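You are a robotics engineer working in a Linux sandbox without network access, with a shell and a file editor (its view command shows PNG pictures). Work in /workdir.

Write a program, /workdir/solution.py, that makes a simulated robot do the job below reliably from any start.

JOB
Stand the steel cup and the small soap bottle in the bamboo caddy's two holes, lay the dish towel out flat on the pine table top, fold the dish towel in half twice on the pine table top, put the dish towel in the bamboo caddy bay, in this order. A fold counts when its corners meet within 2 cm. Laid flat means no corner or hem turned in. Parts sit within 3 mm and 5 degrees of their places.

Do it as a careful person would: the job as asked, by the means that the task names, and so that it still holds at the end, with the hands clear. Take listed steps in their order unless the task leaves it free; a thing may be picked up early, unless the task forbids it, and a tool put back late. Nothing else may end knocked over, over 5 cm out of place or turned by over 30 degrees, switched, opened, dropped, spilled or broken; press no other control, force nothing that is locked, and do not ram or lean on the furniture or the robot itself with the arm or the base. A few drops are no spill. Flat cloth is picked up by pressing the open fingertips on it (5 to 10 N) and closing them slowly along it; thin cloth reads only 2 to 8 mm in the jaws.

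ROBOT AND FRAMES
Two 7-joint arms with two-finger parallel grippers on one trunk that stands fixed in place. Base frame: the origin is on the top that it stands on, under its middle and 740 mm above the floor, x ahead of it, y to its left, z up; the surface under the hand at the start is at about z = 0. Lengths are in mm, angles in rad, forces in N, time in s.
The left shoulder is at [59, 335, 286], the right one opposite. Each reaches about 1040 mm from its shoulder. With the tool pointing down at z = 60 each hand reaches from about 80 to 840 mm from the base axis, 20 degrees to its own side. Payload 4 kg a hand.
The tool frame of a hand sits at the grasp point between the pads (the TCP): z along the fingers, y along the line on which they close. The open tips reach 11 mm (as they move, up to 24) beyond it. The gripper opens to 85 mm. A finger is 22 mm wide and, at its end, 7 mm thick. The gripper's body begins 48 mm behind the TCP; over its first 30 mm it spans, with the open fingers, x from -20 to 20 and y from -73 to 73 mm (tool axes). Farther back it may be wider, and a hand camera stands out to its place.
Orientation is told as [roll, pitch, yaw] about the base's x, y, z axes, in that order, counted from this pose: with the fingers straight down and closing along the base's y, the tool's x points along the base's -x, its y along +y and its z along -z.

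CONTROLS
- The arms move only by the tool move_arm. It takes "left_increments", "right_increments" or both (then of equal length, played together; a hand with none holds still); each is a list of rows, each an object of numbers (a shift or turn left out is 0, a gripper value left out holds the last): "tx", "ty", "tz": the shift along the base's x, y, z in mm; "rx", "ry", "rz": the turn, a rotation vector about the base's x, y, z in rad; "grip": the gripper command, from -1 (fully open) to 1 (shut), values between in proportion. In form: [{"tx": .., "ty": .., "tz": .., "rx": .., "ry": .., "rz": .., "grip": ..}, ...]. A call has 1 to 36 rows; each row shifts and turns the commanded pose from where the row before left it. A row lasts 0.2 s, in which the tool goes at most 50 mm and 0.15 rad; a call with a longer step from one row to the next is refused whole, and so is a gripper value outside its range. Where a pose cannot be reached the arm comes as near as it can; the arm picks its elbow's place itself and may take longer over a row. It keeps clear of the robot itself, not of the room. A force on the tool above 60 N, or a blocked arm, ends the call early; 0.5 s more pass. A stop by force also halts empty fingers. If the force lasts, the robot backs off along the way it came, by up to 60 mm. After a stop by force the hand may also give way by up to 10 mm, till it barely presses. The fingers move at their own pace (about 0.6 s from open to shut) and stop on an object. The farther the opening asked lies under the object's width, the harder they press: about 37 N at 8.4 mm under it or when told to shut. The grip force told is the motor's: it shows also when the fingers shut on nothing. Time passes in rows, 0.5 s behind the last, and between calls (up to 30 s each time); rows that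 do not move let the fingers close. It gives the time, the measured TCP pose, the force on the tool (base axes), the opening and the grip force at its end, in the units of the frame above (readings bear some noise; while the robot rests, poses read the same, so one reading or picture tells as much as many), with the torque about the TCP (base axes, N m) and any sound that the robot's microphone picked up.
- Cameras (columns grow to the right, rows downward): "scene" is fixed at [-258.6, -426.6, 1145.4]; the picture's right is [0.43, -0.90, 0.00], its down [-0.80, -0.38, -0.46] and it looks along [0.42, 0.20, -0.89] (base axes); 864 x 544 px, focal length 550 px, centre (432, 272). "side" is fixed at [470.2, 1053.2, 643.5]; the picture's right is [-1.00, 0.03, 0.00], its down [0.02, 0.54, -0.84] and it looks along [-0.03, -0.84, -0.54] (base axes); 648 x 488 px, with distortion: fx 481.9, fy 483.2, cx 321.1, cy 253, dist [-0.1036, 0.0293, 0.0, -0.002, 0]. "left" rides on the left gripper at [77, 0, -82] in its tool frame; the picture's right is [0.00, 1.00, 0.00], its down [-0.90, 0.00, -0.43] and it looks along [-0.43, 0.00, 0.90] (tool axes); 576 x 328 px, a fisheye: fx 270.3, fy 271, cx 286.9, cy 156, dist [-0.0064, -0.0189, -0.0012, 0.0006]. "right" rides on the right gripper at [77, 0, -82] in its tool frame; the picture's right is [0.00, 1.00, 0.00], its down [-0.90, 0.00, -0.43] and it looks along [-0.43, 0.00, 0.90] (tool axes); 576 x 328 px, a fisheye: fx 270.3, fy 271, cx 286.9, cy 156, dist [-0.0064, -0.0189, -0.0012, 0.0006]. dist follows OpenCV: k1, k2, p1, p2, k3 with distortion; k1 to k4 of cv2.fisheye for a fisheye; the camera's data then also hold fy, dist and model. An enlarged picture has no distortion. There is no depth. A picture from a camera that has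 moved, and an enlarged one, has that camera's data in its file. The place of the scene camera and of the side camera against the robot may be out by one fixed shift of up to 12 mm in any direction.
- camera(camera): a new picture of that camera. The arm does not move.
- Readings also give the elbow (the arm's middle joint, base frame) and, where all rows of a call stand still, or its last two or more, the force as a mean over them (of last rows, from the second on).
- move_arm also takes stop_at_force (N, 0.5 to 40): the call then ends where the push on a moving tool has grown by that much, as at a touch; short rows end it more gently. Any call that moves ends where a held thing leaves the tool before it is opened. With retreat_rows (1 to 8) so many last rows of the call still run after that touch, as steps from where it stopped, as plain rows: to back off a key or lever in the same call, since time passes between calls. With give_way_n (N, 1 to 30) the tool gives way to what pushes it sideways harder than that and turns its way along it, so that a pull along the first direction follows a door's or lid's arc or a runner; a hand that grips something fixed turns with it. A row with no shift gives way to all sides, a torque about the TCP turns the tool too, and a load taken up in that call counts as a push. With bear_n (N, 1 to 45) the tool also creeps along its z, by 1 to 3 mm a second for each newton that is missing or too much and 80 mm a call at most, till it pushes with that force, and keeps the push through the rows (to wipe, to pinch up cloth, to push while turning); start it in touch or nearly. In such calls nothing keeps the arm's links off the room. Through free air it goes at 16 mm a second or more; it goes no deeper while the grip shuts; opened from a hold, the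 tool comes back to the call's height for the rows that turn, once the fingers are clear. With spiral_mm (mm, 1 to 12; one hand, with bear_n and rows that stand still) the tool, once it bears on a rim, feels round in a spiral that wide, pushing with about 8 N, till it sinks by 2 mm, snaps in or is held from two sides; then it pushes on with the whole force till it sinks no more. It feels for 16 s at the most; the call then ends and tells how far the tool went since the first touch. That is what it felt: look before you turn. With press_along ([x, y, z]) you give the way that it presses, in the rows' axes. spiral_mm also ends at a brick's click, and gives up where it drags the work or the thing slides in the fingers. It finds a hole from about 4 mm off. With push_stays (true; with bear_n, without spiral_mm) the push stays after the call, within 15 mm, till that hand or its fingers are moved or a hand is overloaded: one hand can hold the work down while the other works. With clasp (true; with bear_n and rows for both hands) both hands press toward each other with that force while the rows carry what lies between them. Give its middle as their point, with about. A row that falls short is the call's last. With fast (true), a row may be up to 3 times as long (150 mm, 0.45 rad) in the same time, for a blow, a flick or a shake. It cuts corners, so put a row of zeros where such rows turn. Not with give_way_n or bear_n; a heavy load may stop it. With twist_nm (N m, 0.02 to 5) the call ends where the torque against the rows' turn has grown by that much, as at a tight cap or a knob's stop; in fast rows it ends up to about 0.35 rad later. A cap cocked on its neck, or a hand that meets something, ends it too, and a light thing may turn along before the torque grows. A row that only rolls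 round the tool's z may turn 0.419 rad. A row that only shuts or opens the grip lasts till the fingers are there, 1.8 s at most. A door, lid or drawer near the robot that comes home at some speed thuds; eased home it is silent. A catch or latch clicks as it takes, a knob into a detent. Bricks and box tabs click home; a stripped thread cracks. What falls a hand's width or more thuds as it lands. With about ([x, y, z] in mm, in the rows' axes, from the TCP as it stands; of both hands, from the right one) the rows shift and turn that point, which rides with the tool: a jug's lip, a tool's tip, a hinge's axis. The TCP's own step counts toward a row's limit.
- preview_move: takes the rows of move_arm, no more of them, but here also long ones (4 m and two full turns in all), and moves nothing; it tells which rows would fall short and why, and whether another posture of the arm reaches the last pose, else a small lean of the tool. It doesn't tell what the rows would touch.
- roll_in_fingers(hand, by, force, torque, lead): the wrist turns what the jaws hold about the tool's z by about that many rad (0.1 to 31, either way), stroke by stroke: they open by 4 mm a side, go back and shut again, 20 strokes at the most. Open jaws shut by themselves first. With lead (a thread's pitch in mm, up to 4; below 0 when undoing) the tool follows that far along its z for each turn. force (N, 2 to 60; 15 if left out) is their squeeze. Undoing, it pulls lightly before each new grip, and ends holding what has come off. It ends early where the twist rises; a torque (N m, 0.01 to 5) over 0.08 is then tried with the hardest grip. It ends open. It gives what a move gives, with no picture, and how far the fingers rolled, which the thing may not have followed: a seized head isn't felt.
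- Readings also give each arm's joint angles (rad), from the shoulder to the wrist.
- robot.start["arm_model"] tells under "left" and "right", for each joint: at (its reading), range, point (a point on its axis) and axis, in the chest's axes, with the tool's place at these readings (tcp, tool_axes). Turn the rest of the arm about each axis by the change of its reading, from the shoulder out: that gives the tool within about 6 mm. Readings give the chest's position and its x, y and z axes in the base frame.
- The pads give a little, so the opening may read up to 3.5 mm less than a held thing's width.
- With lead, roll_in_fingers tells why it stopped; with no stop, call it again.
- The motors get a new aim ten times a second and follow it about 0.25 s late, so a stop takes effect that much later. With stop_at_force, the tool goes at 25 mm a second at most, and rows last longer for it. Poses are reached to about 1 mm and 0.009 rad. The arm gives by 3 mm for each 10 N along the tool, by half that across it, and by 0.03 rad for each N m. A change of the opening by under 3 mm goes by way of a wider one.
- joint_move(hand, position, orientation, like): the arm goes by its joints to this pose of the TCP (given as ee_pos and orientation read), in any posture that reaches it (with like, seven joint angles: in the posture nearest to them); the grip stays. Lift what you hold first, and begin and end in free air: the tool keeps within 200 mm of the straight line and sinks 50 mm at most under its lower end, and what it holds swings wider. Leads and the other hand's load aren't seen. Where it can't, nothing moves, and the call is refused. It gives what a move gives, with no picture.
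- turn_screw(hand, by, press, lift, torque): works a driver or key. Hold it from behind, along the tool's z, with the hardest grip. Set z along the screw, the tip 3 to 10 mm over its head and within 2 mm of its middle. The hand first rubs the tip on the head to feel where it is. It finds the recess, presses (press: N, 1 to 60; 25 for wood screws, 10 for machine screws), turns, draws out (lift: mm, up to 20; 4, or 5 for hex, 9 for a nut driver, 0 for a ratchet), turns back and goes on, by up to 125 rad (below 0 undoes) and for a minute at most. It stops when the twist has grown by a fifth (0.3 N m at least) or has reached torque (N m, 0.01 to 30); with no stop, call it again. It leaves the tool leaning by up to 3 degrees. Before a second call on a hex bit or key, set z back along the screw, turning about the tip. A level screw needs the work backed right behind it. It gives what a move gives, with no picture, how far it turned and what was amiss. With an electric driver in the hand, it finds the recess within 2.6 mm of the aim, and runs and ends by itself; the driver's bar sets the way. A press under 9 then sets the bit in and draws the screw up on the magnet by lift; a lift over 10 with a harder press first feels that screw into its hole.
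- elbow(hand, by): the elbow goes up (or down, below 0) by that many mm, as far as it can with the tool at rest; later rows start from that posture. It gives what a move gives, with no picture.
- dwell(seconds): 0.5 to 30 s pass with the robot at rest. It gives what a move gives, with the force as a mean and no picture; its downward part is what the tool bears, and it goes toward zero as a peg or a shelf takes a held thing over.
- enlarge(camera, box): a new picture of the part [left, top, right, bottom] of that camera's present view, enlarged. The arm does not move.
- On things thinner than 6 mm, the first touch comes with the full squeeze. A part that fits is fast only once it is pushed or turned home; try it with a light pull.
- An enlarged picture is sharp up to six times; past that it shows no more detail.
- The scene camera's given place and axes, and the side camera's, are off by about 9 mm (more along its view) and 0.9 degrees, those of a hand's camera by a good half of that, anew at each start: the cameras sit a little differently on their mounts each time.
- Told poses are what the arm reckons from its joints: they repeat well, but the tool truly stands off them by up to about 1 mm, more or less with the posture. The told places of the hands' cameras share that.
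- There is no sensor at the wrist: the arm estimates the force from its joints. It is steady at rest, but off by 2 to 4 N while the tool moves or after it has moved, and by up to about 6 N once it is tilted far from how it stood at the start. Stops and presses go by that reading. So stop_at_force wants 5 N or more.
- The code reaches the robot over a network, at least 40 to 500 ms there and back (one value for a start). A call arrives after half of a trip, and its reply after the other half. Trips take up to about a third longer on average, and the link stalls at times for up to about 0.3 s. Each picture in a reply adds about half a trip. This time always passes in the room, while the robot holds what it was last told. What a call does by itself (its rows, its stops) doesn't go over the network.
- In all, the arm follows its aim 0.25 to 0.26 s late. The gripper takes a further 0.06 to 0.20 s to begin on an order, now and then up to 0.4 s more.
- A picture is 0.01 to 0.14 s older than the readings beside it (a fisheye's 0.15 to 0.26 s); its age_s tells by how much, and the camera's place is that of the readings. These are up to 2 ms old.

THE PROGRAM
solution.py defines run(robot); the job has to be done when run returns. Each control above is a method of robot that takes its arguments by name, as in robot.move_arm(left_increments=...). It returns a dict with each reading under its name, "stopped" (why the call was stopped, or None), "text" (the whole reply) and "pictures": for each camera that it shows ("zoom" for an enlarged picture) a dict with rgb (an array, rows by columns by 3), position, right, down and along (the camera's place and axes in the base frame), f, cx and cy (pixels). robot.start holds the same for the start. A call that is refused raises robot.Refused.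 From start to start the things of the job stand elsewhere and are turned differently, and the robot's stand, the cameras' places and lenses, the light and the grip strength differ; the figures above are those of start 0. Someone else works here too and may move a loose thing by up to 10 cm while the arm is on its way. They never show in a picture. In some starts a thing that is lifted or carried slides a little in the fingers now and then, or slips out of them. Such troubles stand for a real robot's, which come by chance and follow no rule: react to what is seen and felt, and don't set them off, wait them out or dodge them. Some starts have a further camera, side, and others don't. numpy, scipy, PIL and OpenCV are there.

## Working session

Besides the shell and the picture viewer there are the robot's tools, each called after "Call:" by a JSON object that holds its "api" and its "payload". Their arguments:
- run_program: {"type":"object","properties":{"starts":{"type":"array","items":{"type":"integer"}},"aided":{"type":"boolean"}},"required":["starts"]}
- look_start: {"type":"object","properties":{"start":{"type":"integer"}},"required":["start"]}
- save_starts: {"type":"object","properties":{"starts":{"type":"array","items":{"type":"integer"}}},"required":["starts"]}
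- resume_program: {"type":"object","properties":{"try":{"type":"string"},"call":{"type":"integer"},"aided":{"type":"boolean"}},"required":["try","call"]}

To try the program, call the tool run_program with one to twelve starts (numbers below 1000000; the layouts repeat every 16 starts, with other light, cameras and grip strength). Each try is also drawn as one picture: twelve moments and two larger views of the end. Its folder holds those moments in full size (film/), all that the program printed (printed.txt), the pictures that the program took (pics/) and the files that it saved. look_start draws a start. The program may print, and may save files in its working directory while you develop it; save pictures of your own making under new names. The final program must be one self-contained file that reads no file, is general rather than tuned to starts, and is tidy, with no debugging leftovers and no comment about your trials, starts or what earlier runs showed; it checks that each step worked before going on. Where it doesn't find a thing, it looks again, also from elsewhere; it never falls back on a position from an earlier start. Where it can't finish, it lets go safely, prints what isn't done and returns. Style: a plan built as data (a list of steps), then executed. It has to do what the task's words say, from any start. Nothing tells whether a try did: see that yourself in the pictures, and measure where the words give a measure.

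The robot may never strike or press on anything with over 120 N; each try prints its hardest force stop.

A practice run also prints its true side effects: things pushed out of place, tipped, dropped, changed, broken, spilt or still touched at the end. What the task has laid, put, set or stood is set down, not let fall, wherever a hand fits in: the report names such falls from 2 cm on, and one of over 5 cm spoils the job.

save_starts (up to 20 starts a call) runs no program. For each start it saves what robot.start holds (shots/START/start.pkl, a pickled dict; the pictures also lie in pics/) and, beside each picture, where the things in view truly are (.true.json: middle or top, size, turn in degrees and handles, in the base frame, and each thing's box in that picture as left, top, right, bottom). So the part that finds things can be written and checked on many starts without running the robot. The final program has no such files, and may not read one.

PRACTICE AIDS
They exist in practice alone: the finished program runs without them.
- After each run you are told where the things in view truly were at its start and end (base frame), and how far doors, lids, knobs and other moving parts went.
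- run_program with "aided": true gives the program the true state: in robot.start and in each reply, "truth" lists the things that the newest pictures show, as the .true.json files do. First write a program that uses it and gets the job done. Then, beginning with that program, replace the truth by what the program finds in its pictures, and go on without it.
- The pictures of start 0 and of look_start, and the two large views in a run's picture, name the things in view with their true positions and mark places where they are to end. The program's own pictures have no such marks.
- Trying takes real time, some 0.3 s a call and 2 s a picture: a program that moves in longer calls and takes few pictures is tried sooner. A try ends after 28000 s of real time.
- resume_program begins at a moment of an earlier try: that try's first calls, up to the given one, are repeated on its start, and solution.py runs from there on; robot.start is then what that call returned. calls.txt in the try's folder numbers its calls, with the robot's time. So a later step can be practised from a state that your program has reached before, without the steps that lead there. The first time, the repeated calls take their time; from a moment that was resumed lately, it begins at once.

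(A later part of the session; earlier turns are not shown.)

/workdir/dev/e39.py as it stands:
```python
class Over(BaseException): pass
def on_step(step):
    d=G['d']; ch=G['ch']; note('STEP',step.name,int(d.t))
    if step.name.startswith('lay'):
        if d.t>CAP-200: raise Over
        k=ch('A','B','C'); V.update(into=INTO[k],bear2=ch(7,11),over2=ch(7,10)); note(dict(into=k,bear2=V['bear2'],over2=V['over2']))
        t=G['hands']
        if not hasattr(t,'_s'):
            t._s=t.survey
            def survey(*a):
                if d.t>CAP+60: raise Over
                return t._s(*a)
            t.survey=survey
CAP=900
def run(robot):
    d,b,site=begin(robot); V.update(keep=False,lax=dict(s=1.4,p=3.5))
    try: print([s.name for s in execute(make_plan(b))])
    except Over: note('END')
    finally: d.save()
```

```bash
cd /workdir; ls dev; wc -l dev/p*_*.py dev/devlib.py dev/dv.py dev/e39.py; cat dev/b.sh; cat dev/p0_head.py dev/p1_motion.py
```

```text
b.sh
base0.py
data.py
devlib.py
dv.py
e1.py
e10.py
e11.py
e12.py
e13.py
e14.py
e15.py
e16.py
e17.py
e18.py
e19.py
e2.py
e20.py
e21.py
e22.py
e23.py
e24.py
e25.py
e26.py
e27.py
e28.py
e29.py
e3.py
e30.py
e31.py
e32.py
e33.py
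e34.py
e35.py
e36.py
e37.py
e38.py
e39.py
e4.py
e5.py
e6.py
e7.py
e8.py
e9.py
elib.py
mk.sh
mock.py
mont.py
nip.py
nip2.py
p0_head.py
p1_motion.py
p1_v1.py
p2_view.py
p3_find.py
p4_cloth.py
p4_old.py
p5_eyes.py
p5_v1.py
p6_v1.py
p6_vessel.py
p7_old.py
p7_towel.py
p7_v2.py
p7_v3.py
p7_v4.py
p7_v5.py
p7_v6.py
p7_v7.py
p7_v8.py
p7_v9.py
p8_fold.py
p8_v1.py
p8_v2.py
p8_v3.py
p8_v4.py
p8_v5.py
p8_v6.py
p8_v7.py
p8_v8.py
p9_job.py
xlib.py
   105 dev/p0_head.py
   412 dev/p1_motion.py
   392 dev/p1_v1.py
   216 dev/p2_view.py
   166 dev/p3_find.py
   184 dev/p4_cloth.py
   157 dev/p4_old.py
   162 dev/p5_eyes.py
   148 dev/p5_v1.py
   157 dev/p6_v1.py
   166 dev/p6_vessel.py
   287 dev/p7_old.py
   447 dev/p7_towel.py
   459 dev/p7_v2.py
   559 dev/p7_v3.py
   382 dev/p7_v4.py
   386 dev/p7_v5.py
   408 dev/p7_v6.py
   421 dev/p7_v7.py
   427 dev/p7_v8.py
   412 dev/p7_v9.py
   211 dev/p8_fold.py
   188 dev/p8_v1.py
   187 dev/p8_v2.py
   262 dev/p8_v3.py
   203 dev/p8_v4.py
   168 dev/p8_v5.py
   152 dev/p8_v6.py
   185 dev/p8_v7.py
   207 dev/p8_v8.py
    62 dev/p9_job.py
    30 dev/devlib.py
    26 dev/dv.py
    19 dev/e39.py
  8353 total
#!/bin/bash
cd /workdir; dev/mk.sh p0_head p1_motion p2_view p3_find p4_cloth p5_eyes p6_vessel p7_towel p8_fold p9_job devlib dv "$@"
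"""Stow the cup and the soap bottle in the caddy, then spread, fold and stow the dish towel.

Lengths are in mm and angles in rad, in the robot's base frame.
"""
from contextlib import contextmanager, suppress
from dataclasses import dataclass, field
from functools import partial
from itertools import combinations, product
from typing import Callable

import cv2
import numpy as np
from scipy import ndimage
from scipy.optimize import least_squares, minimize
from scipy.spatial.transform import Rotation

HANDS = ("left", "right")
SIDES = {"left": 1.0, "right": -1.0}
UP, AHEAD, LEFT = np.array([0.0, 0.0, 1.0]), np.array([1.0, 0.0]), np.array([0.0, 1.0])


class Trouble(Exception):
    """A step did not work out."""


# ---------------------------------------------------------------- geometry

def unit(v):
    v = np.asarray(v, float)
    return v / np.maximum(np.linalg.norm(v, axis=-1, keepdims=True), 1e-9)


def dist(a, b):
    return float(np.linalg.norm(np.subtract(a, b)))


def at(xy, z):
    return np.array([xy[0], xy[1], z], float)


def bearing(v):
    return float(np.arctan2(v[1], v[0]))


def toward(angle):
    return np.array([np.cos(angle), np.sin(angle)])


def across(v):
    return np.array([-v[1], v[0]], float)


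def wrap(angle):
    return (angle + np.pi) % (2 * np.pi) - np.pi


def turn(rotvec):
    return Rotation.from_rotvec(rotvec).as_matrix()


def turn_between(a, b):
    return Rotation.from_matrix(b @ np.swapaxes(a, -1, -2)).as_rotvec()


def grip_frame(heading, lean=0.0):
    """Fingers down, the camera's side at `heading`, the fingertips swung to that side by `lean`."""
    return turn(UP * heading) @ np.diag([1.0, -1.0, -1.0]) @ turn([0.0, lean, 0.0])


def tipped(frame, direction, angle):
    """The frame with its fingertips swung by `angle` toward a level direction."""
    return turn(at(across(unit(direction)), 0) * -angle) @ frame


@dataclass
class Pose:
    p: np.ndarray
    R: np.ndarray
    gap: float = None

    def shifted(self, by, gap=None):
        return Pose(self.p + np.asarray(by, float), self.R, gap)

    def at_height(self, z, gap=None):
        return Pose(at(self.p, z), self.R, gap)


def steps_between(a, b, stride, swing):
    spin = np.linalg.norm(turn_between(a.R, b.R))
    return max(1, int(np.ceil(dist(a.p, b.p) / stride)), int(np.ceil(spin / swing)))


def blend(a, b, count):
    spin = turn_between(a.R, b.R)
    return [Pose(a.p + (b.p - a.p) * k / count, turn(spin * k / count) @ a.R, b.gap)
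            for k in range(1, count + 1)]


def densify(path, stride=45.0, swing=0.2):
    dense = [path[0]]
    for a, b in zip(path, path[1:]):
        dense += blend(a, b, steps_between(a, b, stride, swing))
    return dense


# ---------------------------------------------------------------- the arms and the room

FULL_GAP = 85.0
MOST_TWIST = 1.9
ARM_BALLS, CAREFUL_ROWS = 8, 7
STILL = {"tx": 0.0}
JOINT_MARGINS = np.array([0.25, 0.25, 0.25, 0.04, 0.25, 0.2, 0.25])
HAND_BALLS = np.array([
    [0, 0, -68, 36], [0, 0, -110, 42], [0, 0, -160, 48], [0, 0, -215, 48], [0, 0, -265, 48],
    [77, 0, -86, 22], [45, 0, -115, 22], [55, 25, -165, 26], [55, -25, -165, 26],
    [0, -14, -40, 17], [0, 14, -40, 17], [0, -4, 6, 11], [0, 4, 6, 11]], float)
NO_LOAD = HAND_BALLS[0]
FINGER_SIDES = np.r_[np.zeros(len(HAND_BALLS) - 3), -1, 1, -1, 1]
MAST_BALLS = np.array([[-0.27 * max(z - 130, 0), 0, z, 45] for z in range(40, 760, 70)]
                      + [[-113, 0, 830, 75]], float)


class Chain:
    """The kinematics of one arm, for many postures at once."""

    def __init__(self, model, chest):
        self.zero = np.array(model["at"])
        self.low, self.high = np.array(model["range"]).T
        self.points = np.array(model["point"]) + chest
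        self.axes = unit(model["axis"])
        self.skew = np.cross(np.eye(3), self.axes[:, None, :])
        self.tcp = np.array(model["tcp"]) + chest
        self.tool = Rotation.from_matrix(np.array(model["tool_axes"]).T).as_matrix()
        self.load = NO_LOAD

    def forward(self, q):
        change = (q - self.zero)[..., None, None]
        local = np.eye(3) + np.sin(change) * self.skew + (1 - np.cos(change)) * (self.skew @ self.skew)
        R, shift = np.tile(np.eye(3), (len(q), 1, 1)), np.zeros((len(q), 3))
        points, axes = np.empty((2, len(q), 7, 3))
        for j, point in enumerate(self.points):
            points[:, j], axes[:, j] = R @ point + shift, R @ self.axes[j]
            R = R @ local[:, j]
            shift = points[:, j] - R @ point
        return points, axes, R @ self.tcp + shift, R @ self.tool

    def solve(self, q, pose, rounds):
        """Least-norm steps toward a pose, as the arm takes them; gives postures and misses in mm."""
        for k in range(rounds + 1):
            points, axes, tcp, R = self.forward(q)
            error = np.hstack([(pose.p - tcp) / 1000, turn_between(R, pose.R)])
            if k == rounds:
                break
            J = np.concatenate([np.cross(axes, tcp[:, None] - points) / 1000, axes], axis=2)
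            gram = np.swapaxes(J, 1, 2) @ J + 2e-4 * np.eye(6)
            step = (J @ np.linalg.solve(gram, error[..., None]))[..., 0]
            q = q + step / np.maximum(1, np.abs(step).max(axis=1, keepdims=True) / 0.5)
        return q, np.linalg.norm(error * [1000, 1000, 1000, 200, 200, 200], axis=1)

    def postures(self, pose):
        """Postures that reach a pose, with the elbow swung from one side over the top to the other."""
        shoulder, wrist = self.points[1], pose.p - dist(self.tcp, self.points[5]) * pose.R[:, 2]
        upper, fore = dist(self.points[3], shoulder), dist(self.points[5], self.points[3])
        line, span = unit(wrist - shoulder), dist(wrist, shoulder)
        along, top = (upper ** 2 - fore ** 2 + span ** 2) / (2 * span), unit(UP - line[2] * line)
        around = toward(np.linspace(-1.4, 1.4, 29)).T @ [top, np.cross(line, top)]
        elbows = shoulder + along * line + np.sqrt(max(upper ** 2 - along ** 2, 1)) * around
        q = np.tile([0, 0.6, 0, 1.5, 0, 1.0, 0], (len(elbows), 1))
        for j in range(7):
            points, axes, _, R = self.forward(q)
            have, want = ((points[:, 3] - shoulder, elbows - shoulder), (points[:, 5] - points[:, 3], wrist - points[:, 3]),
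                          (R[..., 2], pose.R[:, 2]), (R[..., 0], pose.R[:, 0]))[j // 2]
            have, want = np.cross(axes[:, j], have), np.cross(axes[:, j], want)
            q[:, j] += np.arctan2((np.cross(have, want) * axes[:, j]).sum(axis=1), (have * want).sum(axis=1))
        q, miss = self.solve(q, pose, 4)
        q = wrap(np.r_[q[miss < 1], q[miss < 1] * [1, -1, 1, 1, 1, 1, 1] + [np.pi, 0, np.pi, 0, 0, 0, 0]])
        return q[(self.slack(q) > 0) & (np.abs(q[:, 2]) < MOST_TWIST)]

    def slack(self, q):
        """How far the joints stay from where the arm begins to dodge their ends."""
        return (np.minimum(q - self.low, self.high - q) - JOINT_MARGINS).min(axis=1)

    def follow(self, q, poses):
        """The postures that the arm passes along poses (poses, postures, joints), and its worst misses."""
        trail, miss = [], 0
        for pose in poses:
            q, off = self.solve(q, pose, 2)
            trail.append(q)
            miss = np.maximum(miss, off)
        return np.array(trail), miss

    def balls(self, q, gap):
        """Balls that cover the arm and its load: middles (postures, balls, 3) and radii; the last four are the fingers."""
        points, _, tcp, R = self.forward(q)
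        shoulder, elbow, wrist = points[:, 1], points[:, 3], points[:, 5]
        links = [shoulder + (elbow - shoulder) * k for k in (0.4, 0.6, 0.8, 1.0)]
        links += [elbow + (wrist - elbow) * k for k in (0.25, 0.5, 0.75, 1.0)]
        parts = np.r_[[self.load], HAND_BALLS]
        hand = parts[:, :3] + np.reshape(gap, (-1, 1, 1)) / 2 * FINGER_SIDES[:, None] * [0, 1, 0]
        middles = np.concatenate([np.stack(links, 1), tcp[:, None] + hand @ np.swapaxes(R, 1, 2)], axis=1)
        return middles, np.r_[52, 52, 54, 58, 52, 48, 48, 54, parts[:, 3]]


@dataclass
class Room:
    """The two walls at the table, the wall cabinet with its lamp over it, and what stands on it."""
    back: float
    right: float
    things: dict = field(default_factory=dict)

    CABINET_DEPTH, CABINET_HEIGHT = 402.0, 676.0
    LAMP_FROM_WALL, LAMP_HALF, LAMP_HEIGHT = 360.0, 25.0, 660.0
    DOOR_FROM_CORNER, DOOR_FRAME = 630.0, 30.0

    def clearance(self, middles, radii, but=None):
        x, y, z = np.moveaxis(middles, -1, 0)
        under, before = self.CABINET_HEIGHT - z, self.back - self.CABINET_DEPTH - x
        beside, behind = y - self.right - self.DOOR_FRAME, x - self.back + self.DOOR_FROM_CORNER
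        lamp = outside(self.LAMP_HEIGHT - z, np.abs(self.back - self.LAMP_FROM_WALL - x) - self.LAMP_HALF)
        gaps = [self.back - x, y - self.right, outside(under, before), outside(beside, behind), lamp]
        for middle, axis, half, rounding, top in (self.things[name] for name in self.things if name != but):
            off = middles[..., :2] - middle
            level = outside(np.abs(off @ axis) - half[0], np.abs(off @ across(axis)) - half[1]) - rounding
            gaps.append(outside(level, z - top))
        free = np.min(gaps, axis=0) - radii
        free[:, :-4] = np.minimum(free[:, :-4], z[:, :-4] - radii[:-4])
        return free.min(axis=1)

    def put(self, name, middle, top, half=(0, 0), axis=(1, 0), rounding=0.0):
        self.things[name] = (np.array(middle[:2], float), np.array(axis, float), half, rounding, top)


def outside(a, b):
    """The signed distance from a corner whose faces lie at the signed distances a and b."""
    return np.hypot(np.maximum(a, 0), np.maximum(b, 0)) + np.minimum(np.maximum(a, b), 0)


def ball_gap(middles, radii, others, other_radii):
    apart = np.linalg.norm(middles[..., :, None, :] - others[..., None, :, :], axis=-1)
    return (apart - radii[:, None] - other_radii).min(axis=(-1, -2))


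class Body:
    """Moves the two arms and keeps them clear of the room."""

    def __init__(self, robot):
        self.robot, self.state, self.room, self.target = robot, robot.start, None, None
        chest = np.array(robot.start["chest position"])
        self.chains = {hand: Chain(robot.start["arm_model"][hand], chest) for hand in HANDS}
        self.random = np.random.default_rng(0)

    def pose(self, hand):
        R = Rotation.from_euler("xyz", self.state[hand + "_orientation"]).as_matrix() @ np.diag([-1.0, 1, -1])
        return Pose(np.array(self.state[hand + "_ee_pos"], float), R)

    def joints(self, hand):
        return np.array([self.state[hand + "_joint angles"]], float)

    def gap(self, hand):
        return self.state[hand + "_finger_gap"]

    def force(self, hand):
        return np.array(self.state[hand + "_wrist_force"], float)

    def call(self, control, **arguments):
        try:
            self.state = getattr(self.robot, control)(**arguments)
        except self.robot.Refused as refusal:
            raise Trouble(f"{control} was refused: {refusal}") from refusal
        return self.state["stopped"]

    def balls(self, hand):
        return self.chains[hand].balls(self.joints(hand), self.gap(hand))

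    def clearance(self, hand, q, gap=None, alone=False):
        """How far an arm keeps from the room, the mast and, unless `alone`, the other arm and the thing it is after."""
        middles, radii = self.chains[hand].balls(q, self.gap(hand) if gap is None else gap)
        free = np.minimum(self.room.clearance(middles, radii, self.target if alone else None),
                          ball_gap(middles, radii, MAST_BALLS[:, :3], MAST_BALLS[:, 3]) - 10)
        if not alone:
            free = np.minimum(free, ball_gap(middles, radii, *self.balls(other_hand(hand))) - 10)
        return free

    def gaps(self, hand, poses):
        gaps = [self.gap(hand)]
        for pose in poses:
            gaps.append(gaps[-1] if pose.gap is None else pose.gap)
        return np.array(gaps[1:], float)

    def rate(self, hand, q, path, later=()):
        """The merit of each posture for a path, and for poses to come `later`, when the other arm has moved.

        Below zero it will not do.
        """
        chain, poses = self.chains[hand], densify([*path, *later])
        trail, miss = chain.follow(q, poses)
        flat, gaps = trail.reshape(-1, 7), np.repeat(self.gaps(hand, poses), len(q))
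        now = len(densify(path)) * len(q)
        free = self.clearance(hand, flat[:now], gaps[:now])
        if later:
            free = np.r_[free, self.clearance(hand, flat[now:], gaps[now:], alone=True)]
        points, _, tcp, _ = chain.forward(flat)
        own_side = SIDES[hand] * points[:, 3, 1] - np.minimum(SIDES[hand] * tcp[:, 1] - 120, 190)
        merit = np.min([free, own_side, 600 * chain.slack(flat)], axis=0).reshape(trail.shape[:2]).min(axis=0)
        return np.minimum(np.minimum(merit, 150 - 50 * miss), 40.0)

    def best_posture(self, hand, path, later=()):
        q = self.chains[hand].postures(path[0])
        if not len(q):
            return -1000.0, None
        merit = self.rate(hand, q, path, later)
        best = np.argmax(merit - 2 * np.abs(q[:, 2]) - 2 * np.abs(q - self.joints(hand)).sum(axis=1))
        return float(merit[best]), q[best]

    def choose(self, hand, plans, enough=20.0):
        """Of plans (path, later poses, ...), the first that leaves enough room, or else the roomiest."""
        best = (0.0, None)
        for plan in plans:
            merit = self.best_posture(hand, *plan[:2])[0]
            if merit > best[0]:
                best = (merit, plan)
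            if merit >= enough:
                break
        return best[1]

    def go_to_any(self, hand, poses):
        """Go to one of these poses, if possible to one of the first few by a straight move; False if to none."""
        poses = list(poses)
        for pose in poses[:32]:
            if self.can_glide(hand, [pose], (), 12.0):
                self.move({hand: [pose]}, rest=2)
                return True
        plan = self.choose(hand, (([pose], ()) for pose in poses))
        if plan:
            self.reach(hand, *plan)
        return plan is not None

    def reach(self, hand, path, later=()):
        """Go through free air to the start of a path, in a posture that suits all of it."""
        merit, goal = self.best_posture(hand, path, later)
        if merit < 0:
            raise Trouble(f"the {hand} hand has no room at {np.round(path[0].p)}")
        if not self.can_glide(hand, path, later, min(merit, 20.0) - 3):
            self.swing(hand, goal)
        self.move({hand: path[:1]}, rest=2)

    def can_glide(self, hand, path, later, merit):
        """Whether a straight move of the tool is clear and leaves a posture that suits the path."""
        here, q = self.pose(hand), self.joints(hand)
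        if np.linalg.norm(turn_between(here.R, path[0].R)) > 2.6:
            return False
        if self.rate(hand, q, [here, path[0]])[0] < max(min(merit, self.clearance(hand, q)[0] - 3), 0):
            return False
        q = self.chains[hand].follow(q, densify([here, path[0]]))[0][-1]
        return self.rate(hand, q, path, later)[0] >= max(merit, 0) and abs(q[0, 2]) < MOST_TWIST

    def swing(self, hand, goal):
        """Go by the joints to a posture; where the robot declines a way, try another."""
        for attempt in range(6):
            try:
                for q in self.route(hand, self.joints(hand)[0], goal, detour=attempt > 0):
                    _, _, tcp, R = self.chains[hand].forward(q[None])
                    angles = Rotation.from_matrix(R[0] @ np.diag([-1.0, 1, -1])).as_euler("xyz")
                    stopped = self.call("joint_move", hand=hand, position=tcp[0].tolist(),
                                        orientation=angles.tolist(), like=q.tolist())
                    if stopped or np.abs(self.joints(hand) - q).max() > 0.35:
                        raise Trouble(f"the {hand} arm left its way: {stopped}")
                return
            except Trouble:
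                if attempt == 5:
                    raise

    def route(self, hand, start, goal, detour):
        """Postures to pass on a clear way between two postures, the goal included."""
        chain, ends = self.chains[hand], np.array([start, goal])
        at_ends, lowest = self.clearance(hand, ends) - 3, min(*chain.forward(ends)[2][:, 2], 90.0) - 5

        def clear(a, b, margin, steps=12):
            trail = np.linspace(*np.broadcast_arrays(a, b), steps, axis=1).reshape(-1, 7)
            away = np.linalg.norm(trail[:, None] - ends, axis=-1)
            needed = np.maximum(at_ends + 12 * away, np.minimum(at_ends + 120 * away, 0)).min(axis=1)
            good = (self.clearance(hand, trail) >= np.minimum(needed, margin)) & (chain.forward(trail)[2][:, 2] >= lowest)
            return good.reshape(-1, steps).all(axis=1)

        if not detour and clear(ends[:1], ends[1:], 15, 24)[0]:
            return self.hops(chain, start, goal)
        for spread, count, margin in ((0.25, 100, 15), (0.5, 300, 15), (0.3, 300, 5), (0.7, 800, 5), (0.5, 800, 0)):
            vias = start + (goal - start) * self.random.random((count, 1)) + spread * self.random.normal(size=(count, 7))
            vias = np.clip(vias, chain.low + JOINT_MARGINS, chain.high - JOINT_MARGINS)
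            vias = vias[clear(vias, vias, margin, 1)]
            firsts, lasts = (vias[clear(end, vias, margin)] for end in ends)
            ways = np.array([(start, a, b, goal) for a, b in product(firsts[:100], lasts[:100])]).reshape(-1, 4, 7)
            legs = np.linalg.norm(np.diff(ways, axis=1), axis=-1)
            ways = ways[np.argsort((legs + (legs > 0)).sum(axis=1))[:300]]
            for way in ways[clear(ways[:, 1], ways[:, 2], margin)]:
                if clear(way[:-1], way[1:], margin - 3, 30).all():
                    return [q for a, b in zip(way, way[1:]) if dist(a, b) for q in self.hops(chain, a, b)]
        raise Trouble(f"the {hand} arm finds no clear way")

    @staticmethod
    def hops(chain, a, b):
        """Cuts a straight way of the joints into hops over which the tool strays little."""
        for count in range(1, 9):
            tcp = chain.forward(np.linspace(a, b, 2 * count + 1))[2]
            if np.linalg.norm(tcp[1::2] - (tcp[:-1:2] + tcp[2::2]) / 2, axis=1).max() < 45:
                break
        return list(np.linspace(a, b, count + 1)[1:])

    def lay_out(self, paths, stride=45.0, swing=0.14):
        """The poses of both hands, row by row, from where they stand."""
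        poses = {hand: [self.pose(hand)] for hand in paths}
        for goals in zip(*paths.values()):
            count = max(steps_between(poses[hand][-1], goal, stride, swing) for hand, goal in zip(paths, goals))
            for hand, goal in zip(paths, goals):
                poses[hand] += blend(poses[hand][-1], goal, count)
        return poses

    def snag(self, hand, poses, leeway=5.0):
        """Why a hand cannot go along these poses, if there is a reason."""
        trail, miss = self.chains[hand].follow(self.joints(hand), poses)
        free = self.clearance(hand, trail[:, 0], self.gaps(hand, poses), alone=True)
        if miss[0] > 8:
            return f"the {hand} hand would fall short"
        if free.min() < min(free[0], 0) - leeway:
            return f"the {hand} arm would touch something near {np.round(poses[np.argmin(free)].p)}"
        return None

    def objection(self, poses):
        """Why the hands should not go along these poses, if there is a reason."""
        balls = {hand: self.balls(hand) for hand in HANDS}
        for hand, way in poses.items():
            snag = self.snag(hand, way)
            if snag:
                return snag
            trail = self.chains[hand].follow(self.joints(hand), way)[0]
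            balls[hand] = self.chains[hand].balls(trail[:, 0], self.gaps(hand, way))
        apart = ball_gap(*balls["left"], *balls["right"])
        return "the arms would meet" if apart.min() < min(apart[0], 8) - 4 else None

    def try_moves(self, ways, count=None, **options):
        """Leads each hand along the first `count` poses of the first of its ways that is clear; False if one has none."""
        paths = {hand: next((path for path in ways[hand] if not self.snag(hand, densify([self.pose(hand), *path]), 1.0)), None)
                 for hand in ways}
        if not all(paths.values()) or self.objection(self.lay_out(paths)):
            return False
        self.move({hand: path[:count] for hand, path in paths.items()}, **options)
        return True

    def move_somehow(self, choices, count=None, **options):
        """Makes the first of these moves that can be made."""
        if not any(self.try_moves(ways, count, **options) for ways in choices):
            raise Trouble("the arms have no room to go on")

    def move(self, paths, stride=45.0, swing=0.14, rest=0, **options):
        """Lead one hand or both through poses; with options, tells why the move was stopped, if it was.

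        Where an elbow has little room, the way is checked anew every few rows from where the arm has put it.
        """
        poses = self.lay_out(paths, stride, swing)
        while True:
            objection = self.objection(poses)
            if objection:
                raise Trouble(objection)
            count = len(next(iter(poses.values()))) - 1
            last = bool(options) or count <= CAREFUL_ROWS + 2 or not any(map(self.cramped, poses.items()))
            count = count if last else CAREFUL_ROWS
            stopped = self.play({hand: [row_between(a, b) for a, b in zip(way[:count], way[1:])] + [STILL] * rest * last
                                 for hand, way in poses.items()}, **options)
            if options:
                return stopped
            if stopped:
                raise Trouble(stopped)
            for hand, way in poses.items():
                if dist(self.pose(hand).p, way[count].p) > 12:
                    raise Trouble(f"the {hand} hand fell short of {np.round(way[count].p)}")
            if last:
                return None
            poses = {hand: way[count:] for hand, way in poses.items()}

    def cramped(self, way):
        """Whether an arm's elbow comes near to the room, or its wrist so straight that the elbow's way is in doubt."""
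        hand, poses = way
        trail = self.chains[hand].follow(self.joints(hand), poses)[0][:, 0]
        middles, radii = self.chains[hand].balls(trail, FULL_GAP)
        free = self.room.clearance(middles[:, :ARM_BALLS], radii[:ARM_BALLS])
        return (free < np.where(np.abs(trail[:, 5]).min() < 0.5, 70, 18)).any()

    def play(self, rows, **options):
        for first in range(0, len(next(iter(rows.values()))), 36):
            chunk = {hand + "_increments": r[first:first + 36] for hand, r in rows.items()}
            stopped = self.call("move_arm", **chunk, **options)
            if stopped:
                return stopped
        return None

    def set_gap(self, hands, gap):
        self.play({hand: [{"grip": grip_for(gap)}] for hand in hands})


def row_between(a, b):
    row = dict(zip(("tx", "ty", "tz", "rx", "ry", "rz"), np.r_[b.p - a.p, turn_between(a.R, b.R)].tolist()))
    return row if b.gap is None else {**row, "grip": grip_for(b.gap)}


def tip_reach(gap):
    """How far the fingertips reach beyond the TCP."""
    return 11 + 13.5 * np.sqrt(1 - np.clip(gap / FULL_GAP, 0, 1) ** 2)


def grip_for(gap):
    return float(np.clip(1 - 2 * gap / FULL_GAP, -1, 1))


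def other_hand(hand):
    return HANDS[1 - HANDS.index(hand)]
```

```bash
cd /workdir; cat dev/p2_view.py dev/p3_find.py
```

```text
# ---------------------------------------------------------------- cameras

CAMERA_PLACE = np.array([76.8, 0.0, -81.6])
CAMERA_TILT = 0.4455
CAMERA_AXES = np.array([[0, 1, 0], [-np.cos(CAMERA_TILT), 0, -np.sin(CAMERA_TILT)],
                        [-np.sin(CAMERA_TILT), 0, np.cos(CAMERA_TILT)]])


class View:
    """A picture and its camera; `offset` is the camera's shift and turn on its mount."""

    def __init__(self, picture, offset=None, gap=None):
        self.rgb = np.asarray(picture["rgb"], np.float32)
        self.focal = np.array([picture["f"], picture.get("fy", picture["f"])])
        self.centre = np.array([picture["cx"], picture["cy"]]) - 0.5
        self.model, self.lens = picture.get("model"), picture.get("dist")
        axes = np.array([picture["right"], picture["down"], picture["along"]], float)
        self.told = np.array(picture["position"], float), Rotation.from_matrix(axes).as_matrix()
        self.gap = gap
        self.mount(np.zeros(6) if offset is None else offset)

    def mount(self, offset):
        position, axes = self.told
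        self.position, self.axes = position + offset[:3] @ axes, turn(offset[3:]) @ axes

    def from_tool(self, points):
        position, axes = self.told
        return position + (points - CAMERA_PLACE) @ CAMERA_AXES.T @ axes

    def pixels(self, points):
        local = (points - self.position) @ self.axes.T
        flat = local[..., :2] / np.maximum(local[..., 2:], 1e-3)
        radius = np.maximum(np.linalg.norm(flat, axis=-1, keepdims=True), 1e-9)
        if self.model == "fisheye":
            angle = np.minimum(np.arctan(radius), 1.3)
            flat = flat / radius * angle * np.polyval([*self.lens[::-1], 1], angle ** 2)
            flat = np.where(angle < 1.02, flat, 9.0)
        elif self.model == "radial":
            flat = flat * np.polyval([self.lens[1], self.lens[0], 1], np.minimum(radius, 1.2) ** 2)
        return self.centre + self.focal * flat

    def rays(self, pixels):
        flat = (np.asarray(pixels, float) - self.centre) / self.focal
        if self.model == "fisheye":
            radius = np.maximum(np.linalg.norm(flat, axis=-1, keepdims=True), 1e-9)
            angle = radius
            for _ in range(5):
                angle = radius / np.polyval([*self.lens[::-1], 1], angle ** 2)
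            flat = flat / radius * np.tan(np.minimum(angle, 1.4))
        return unit(np.concatenate([flat, np.ones_like(flat[..., :1])], axis=-1) @ self.axes)

    def on_level(self, pixels, z):
        rays = self.rays(pixels)
        return self.position + rays * (z - self.position[2]) / np.minimum(rays[..., 2:], -1e-3)

    def at_height(self, xy, seen_at, z):
        """Where a point that was taken to be at the height `seen_at` lies if it is at z."""
        share = (self.position[2] - z) / (self.position[2] - seen_at)
        return self.position[:2] + (xy - self.position[:2]) * share

    def free(self):
        """The pixels that the camera's own hand does not hide."""
        mask = np.ones(self.rgb.shape[:2], np.uint8)
        if self.gap is not None:
            half = self.gap / 2
            tip = tip_reach(self.gap)
            for side in (-1, 1):
                finger = [[x * width, side * (half + y), tip + z] for x in (-1, 1) for width, y, z in
                          ((7, -1, 1), (9.5, 8, 0.5), (12, -1, -6), (12, 9, -5), (12, 16, -18), (12, -1, -42))]
                linkage = [[x, side * y, z] for x in (-22, 18) for y, z in
                           ((half + 1, tip - 36), (half + 30, tip - 34), (75, -60), (6, -75), (75, -80))]
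                body = [[x, side * y, z] for x in (-38, 20) for y in (0, 32) for z in (-46, -90)]
                for part in (finger, linkage, body):
                    corners = np.clip(self.pixels(self.from_tool(np.array(part, float))), -3000, 3000)
                    cv2.fillConvexPoly(mask, cv2.convexHull(corners.astype(np.int32)), 0)
        return mask.astype(np.float32)

    def read(self, image, points):
        """The image's values at points of the room; zero outside of it."""
        return read_pixels(image, self.pixels(points))


def read_pixels(image, pixels):
    flat = pixels.reshape(-1, 2).astype(np.float32)
    padded = np.pad(flat, ((0, 1024 - len(flat) % 1024), (0, 0))).reshape(-1, 1024, 2)
    values = cv2.remap(image, padded, None, cv2.INTER_LINEAR)
    return values.reshape(-1, *image.shape[2:])[:len(flat)].reshape(pixels.shape[:-1] + image.shape[2:])


class Grid:
    """A map of the table; rows run along x and columns along y."""

    def __init__(self, low, high, step):
        self.low, self.step = np.array(low, float), step
        self.xy = np.stack(np.meshgrid(*[np.arange(a, b, step) for a, b in zip(low, high)], indexing="ij"), axis=-1)

    def level(self, z):
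        return np.concatenate([self.xy, np.full_like(self.xy[..., :1], z)], axis=-1)

    def read(self, image, xy):
        return read_pixels(image, ((xy - self.low) / self.step)[..., ::-1])

    def place(self, index):
        return self.low + np.array(index, float) * self.step

    def peak(self, score):
        index = np.unravel_index(np.argmax(score), score.shape)
        return self.place(index), float(score[index])


def blur(image, sigma):
    return cv2.GaussianBlur(image, (0, 0), sigma)


def ramp(values, low, high):
    return np.clip((values - low) / (high - low), 0, 1).astype(np.float32)


def tints(rgb, sigma=0.8):
    """Per pixel: how yellow and how strong its colour is beside the wood's (0 and 1), and its brightness."""
    logs = np.log(blur(rgb, sigma) + 5)
    green_red, green_blue = logs[..., 1] - logs[..., 0], logs[..., 1] - logs[..., 2]
    wood = (green_red < -0.25) & (green_blue > 0.3) & (green_blue < 0.9) & (logs[..., 0] > 4.3)
    if wood.mean() < 0.02:
        usual = -0.38, 0.55, 4.7
    else:
        usual = np.median(green_red[wood]), np.median(green_blue[wood]), np.median(logs[..., 1][wood])
    return (green_red - usual[0] + 0.62 * (green_blue - usual[1]),
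            (green_blue - green_red) / (usual[1] - usual[0]), np.exp(logs[..., 1] - usual[2]))


def line_points(a, b, count):
    """Points of an edge, and its direction at each."""
    a, b = np.array(a, float), np.array(b, float)
    return np.linspace(a, b, count), np.tile(unit(b - a), (count, 1))


def ring_points(middle, radius, z, count=40):
    around = toward(np.linspace(0, 2 * np.pi, count, endpoint=False)).T
    return np.c_[middle + radius * around, np.full(count, z)], np.c_[-around[:, 1], around[:, 0], np.zeros(count)]


def join(edges):
    return tuple(np.concatenate(part) for part in zip(*edges))


def edge_normals(view, points, tangents):
    pixels = view.pixels(points)
    along = unit(view.pixels(points + 0.5 * tangents) - pixels)
    return pixels, np.stack([-along[..., 1], along[..., 0]], axis=-1)


def fit_edges(view, image, model, start, spreads, reaches, least_step, free=None):
    """Fits a model's edges to steps in an image that fall toward the right of each edge as pictured.

    Gives the model's figures and the share of its edge points that met such a step.
    """
    figures, share = np.array(start, float), 0.0
    for reach in reaches:
        pixels, normals = edge_normals(view, *model(figures))
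        offsets = np.arange(-reach - 1, reach + 1.01, 0.25)
        places = pixels[:, None] + normals[:, None] * offsets[:, None]
        profile = read_pixels(image, places)
        steps = profile[:, :-8] - profile[:, 8:]
        best = np.argmax(steps * (1 - 0.3 * np.abs(offsets[4:-4]) / reach), axis=1)
        window = np.abs(np.arange(steps.shape[1]) - best[:, None]) <= 4
        top = steps[np.arange(len(best)), best]
        weights = np.maximum(steps - 0.6 * top[:, None], 0) * window + 1e-9
        found = pixels + normals * ((weights @ offsets[4:-4]) / weights.sum(axis=1))[:, None]
        visible = read_pixels(np.ones_like(image) if free is None else free, places).min(axis=1) > 0.99
        good = visible & (top > least_step)
        if good.sum() < 8:
            return figures, 0.0

        def misses(trial):
            off = ((view.pixels(model(trial)[0]) - found) * normals).sum(axis=1)
            return np.r_[off[good], (trial - start) / spreads]

        figures = least_squares(misses, figures, loss="cauchy", f_scale=max(0.5, reach / 5), x_scale=spreads).x
        share = (np.abs(misses(figures)[:good.sum()]) < 1).sum() / max(visible.sum(), len(visible) / 2)
    return figures, share


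def pad_outline(gap):
    """The edges of both open finger pads that stand out against the table, in the tool's frame."""
    edges = []
    for side in (-1, 1):
        inner, outer = side * (gap / 2 + 0.3), side * (gap / 2 + 7.5)
        for a, b, count in (([11, outer, -4], [11, outer, 5], 8),
                            ([9.2, outer - side, 10], [9.2, inner + 2 * side, 10], 10),
                            ([5, inner, 11], [-5, inner, 11], 12),
                            ([-11, inner, 3], [-11, inner, -23], 24)):
            edges.append(line_points(*((a, b) if side < 0 else (b, a)), count))
    return join(edges)


def mount_offset(view):
    """How a hand's camera sits on its mount, from where the open fingers show; None if they do not."""
    image = np.log(np.maximum(blur(2 * view.rgb[..., 0] - view.rgb[..., 2], 0.7), 0) + 60)
    points, tangents = pad_outline(view.gap)
    points, tangents = view.from_tool(points), view.from_tool(points + tangents) - view.from_tool(points)
    view.mount(np.zeros(6))
    shifts = np.array(list(product(np.arange(-15, 15.1, 1.0), repeat=3)))
    scores = []
    for part in np.array_split(shifts, 16):
        pixels, normals = edge_normals(view, points - (part @ view.axes)[:, None], tangents)
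        contrast = read_pixels(image, pixels - 2 * normals) - read_pixels(image, pixels + 2 * normals)
        scores.append(np.minimum(contrast, 0.6).mean(axis=1))

    def model(figures):
        view.mount(np.r_[figures[:3], 0, 0, figures[3]])
        return points, tangents

    start = np.r_[shifts[np.argmax(np.concatenate(scores))], 0]
    figures, share = fit_edges(view, image, model, start, np.array([8, 8, 8, 0.01]), (4, 2, 1.5), 0.12)
    return np.r_[figures[:3], 0, 0, figures[3]] if share > 0.7 else None
# ---------------------------------------------------------------- finding the room and the rigid things

TABLE_MAP, TABLE_SIZE = ((-150, -950), (900, 800)), (793.0, 1211.0)
CADDY_HALF, CADDY_TOP, CADDY_FLOOR = np.array([168.0, 103.0]), 40.0, 6.0
BAY_MIDDLE, BAY_HALF = np.array([36.0, 0.0]), np.array([123.0, 95.0])


@dataclass(frozen=True)
class Vessel:
    """A round thing with a hole of its own, given in the caddy's axes.

    `rings` (radius, height) enclose its top, which looks dark in the mix of colours `shade`.
    """
    name: str
    radius: float
    height: float
    grip_height: float
    hole: tuple
    hole_radius: float
    rings: tuple
    shade: tuple


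CUP = Vessel("steel cup", 27.5, 85.0, 70.0, (-128.0, 50.0), 28.5, ((27.5, 85.0),), (1.5, 0.0, -0.9))
BOTTLE = Vessel("soap bottle", 21.0, 118.0, 76.0, (-128.0, -45.0), 22.0,
                ((21.0, 73.0), (21.0, 80.0), (16.5, 89.0), (11.5, 107.0), (7.0, 116.5)), (0.0, 0.6, 0.4))


@dataclass
class Caddy:
    middle: np.ndarray
    yaw: float

    def place(self, local):
        axis = toward(self.yaw)
        return self.middle + np.asarray(local, float) @ np.array([axis, across(axis)])

    def in_bay(self, xy):
        """How far inside the bay's walls points lie."""
        axis = toward(self.yaw)
        return (BAY_HALF - np.abs((xy - self.place(BAY_MIDDLE)) @ np.array([axis, across(axis)]).T)).min(axis=-1)

    def outline(self, empty):
        """The rims of the empty holes and the edges of the top, each with its darker side on the right."""
        edges = []
        for vessel in empty:
            points, tangents = ring_points(self.place(vessel.hole), vessel.hole_radius, CADDY_TOP)
            edges.append((points, -tangents))
        corners = self.place(CADDY_HALF * [[1, 1], [-1, 1], [-1, -1], [1, -1], [1, 1]])
        for a, b in zip(corners, corners[1:]):
            edges.append(line_points(at(a + 0.03 * (b - a), CADDY_TOP), at(b - 0.03 * (b - a), CADDY_TOP), 20))
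        return join(edges)


def wall_shade(yellow, strength):
    return ramp(yellow, 0.12, 0.18) * ramp(strength, 0.6, 0.45)


def find_walls(views):
    """Where the table meets the wall ahead and the wall on the right; None for one that does not show."""
    grid = Grid(*TABLE_MAP, 4.0)
    ahead, beside = 0, 0
    for view, weight in views:
        yellow, strength, _ = tints(view.rgb)
        wood = view.read(ramp(strength, 0.5, 0.7) * ramp(yellow, 0.2, 0.14) * view.free(), grid.level(0))
        wall = view.read(wall_shade(yellow, strength) * view.free(), grid.level(0))
        for cells in (1, 2, 4, 7):
            ahead = ahead + weight * (np.roll(wood, cells, 0) * np.roll(wall, -cells, 0)).sum(axis=1)
            beside = beside + weight * (np.roll(wood, -cells, 1) * np.roll(wall, cells, 1)).sum(axis=0)
    ahead, beside = ndimage.gaussian_filter1d(ahead, 1), ndimage.gaussian_filter1d(beside, 1)
    corner = grid.place([np.argmax(ahead), np.argmax(beside)])
    return [float(c) if votes.max() > 12 else None for c, votes in zip(corner, (ahead, beside))]


def find_caddy(views, yaw=None):
    """The caddy's rough place from its paler wood and its two dark holes, near a yaw if one is given; or None."""
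    grid = Grid(*TABLE_MAP, 6.0)
    pale, dark, seen = np.zeros((3,) + grid.xy.shape[:2], np.float32)
    for view in views:
        yellow, strength, bright = tints(view.rgb)
        wood = view.read(ramp(strength, 0.5, 0.65) * ramp(yellow, 0.3, 0.2) * view.free(), grid.level(CADDY_TOP))
        light = view.read(np.log(bright), grid.level(CADDY_TOP))
        around = blur(light * wood, 4) / (blur(wood, 4) + 1e-3)
        pale += wood * view.read(2 * ramp(yellow, 0.02, 0.07) - 1, grid.level(CADDY_TOP))
        dark += wood * np.clip((around - light) / 0.25, -1, 1)
        seen += wood
    pale, dark = pale / np.maximum(seen, 1), dark / np.maximum(seen, 1)
    offsets = Grid((-222, -222), (223, 223), grid.step).xy
    best = (0.0, None)
    for yaw in np.radians(np.arange(0, 360, 5)) if yaw is None else yaw + np.radians(np.arange(-60, 61, 5)):
        local = offsets @ np.array([toward(yaw), across(toward(yaw))]).T
        out = (np.abs(local) - CADDY_HALF).max(axis=-1)
        shape = np.where(out < 0, 0.4 + 0.6 * (out > -30), -1.0 * (out < 30))
        holes = sum(np.linalg.norm(local - v.hole, axis=-1) < v.hole_radius for v in (CUP, BOTTLE))
        score = (cv2.filter2D(pale, -1, shape / np.abs(shape).sum(), borderType=cv2.BORDER_CONSTANT)
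                 + cv2.filter2D(dark, -1, 0.5 * holes / holes.sum(), borderType=cv2.BORDER_CONSTANT))
        middle, value = grid.peak(score)
        if value > best[0]:
            best = (value, Caddy(middle, float(wrap(yaw))))
    return best[1] if best[0] > 0.45 else None


def fit_caddy(view, rough, empty):
    """The caddy's exact place from its edges, or None if they are not where they should be."""
    image = np.log(blur(view.rgb[..., 1], 0.7) + 10)
    figures, share = fit_edges(view, image, lambda f: Caddy(f[:2], f[2]).outline(empty),
                               np.r_[rough.middle, rough.yaw], np.array([30, 30, 0.2]), (14, 7, 3, 1.5), 0.06, view.free())
    return Caddy(figures[:2], float(figures[2])) if share > 0.55 else None


def disc(radius, step, inner=-1.0):
    reach = np.ceil(radius / step) * step
    away = np.linalg.norm(Grid((-reach, -reach), (reach + 1, reach + 1), step).xy, axis=-1)
    kernel = (away <= radius) & (away > inner)
    return kernel / kernel.sum()


def top_outline(view, vessel, place, foot):
    """The outline of a standing vessel's top as a camera sees it, with the top on its right."""
    points = np.concatenate([ring_points(place, radius, foot + z, 60)[0] for radius, z in vessel.rings])
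    pixels = view.pixels(points)
    hull = cv2.convexHull(pixels.astype(np.float32), returnPoints=False)[:, 0]
    hull = np.r_[hull, hull[0]]
    along = np.r_[0, np.cumsum(np.linalg.norm(np.diff(pixels[hull], axis=0), axis=1))]
    marks = np.linspace(0, along[-1], 48, endpoint=False)
    points = np.stack([np.interp(marks, along, axis) for axis in points[hull].T], axis=1)
    return points, unit(np.roll(points, -1, axis=0) - np.roll(points, 1, axis=0))


def fit_vessel(view, vessel, rough, reach, foot=0.0):
    """The exact place of a vessel that stands near the rough one; None if it does not show there."""
    shade = np.log(blur(view.rgb, 0.7) + 4) @ np.float32(vessel.shade)
    points, tangents = top_outline(view, vessel, rough, foot)
    shifts = Grid((-reach, -reach), (reach + 1, reach + 1), 0.75).level(0).reshape(-1, 3)
    pixels, normals = edge_normals(view, points + shifts[:, None], tangents)
    inner, outer = (read_pixels(shade, pixels + side * normals) for side in (3, -3))
    score = (ramp(outer - inner, 0.05, 0.55) * read_pixels(view.free(), pixels)).mean(axis=1)
    near = np.linalg.norm(shifts - shifts[np.argmax(score)], axis=1) < 3
    return rough + np.average(shifts[near, :2], axis=0, weights=score[near] ** 12) if score.max() > 0.65 else None


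def find_vessel(view, vessel, room):
    """Where the cup or the bottle stands on the table; None if it does not show."""
    grid = Grid((room.back - TABLE_SIZE[0], room.right), (room.back, room.right + TABLE_SIZE[1]), 3.0)
    yellow, strength, bright = tints(view.rgb)
    free = view.free()

    def share(image, z, radius, inner=-1.0):
        return cv2.filter2D(view.read(image * free, grid.level(z)), -1, disc(radius, grid.step, inner))

    if vessel is CUP:
        steel = ramp(strength, 0.55, 0.35) * (1 - wall_shade(yellow, strength))
        score = (share(steel, vessel.height, 24) * np.sqrt(np.abs(share(ramp(bright, 0.9, 0.65), vessel.height, 24)))
                 * share(1 - steel, vessel.height, 42, 32))
    else:
        amber = ramp(strength - 2 * yellow, 1.4, 1.7)
        score = (share(ramp(bright, 0.5, 0.35) * (1 - amber), vessel.height - 5, 8)
                 * np.minimum(share(amber, 82, 20, 12) / 0.45, 1))
    score = blur(score, 1.0)
    for _ in range(3):
        rough, value = grid.peak(score)
        place = fit_vessel(view, vessel, rough, 14) if value > 0.25 else None
        if place is not None:
            return place
        score[np.linalg.norm(grid.xy - rough, axis=-1) < 30] = 0
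    return None
```

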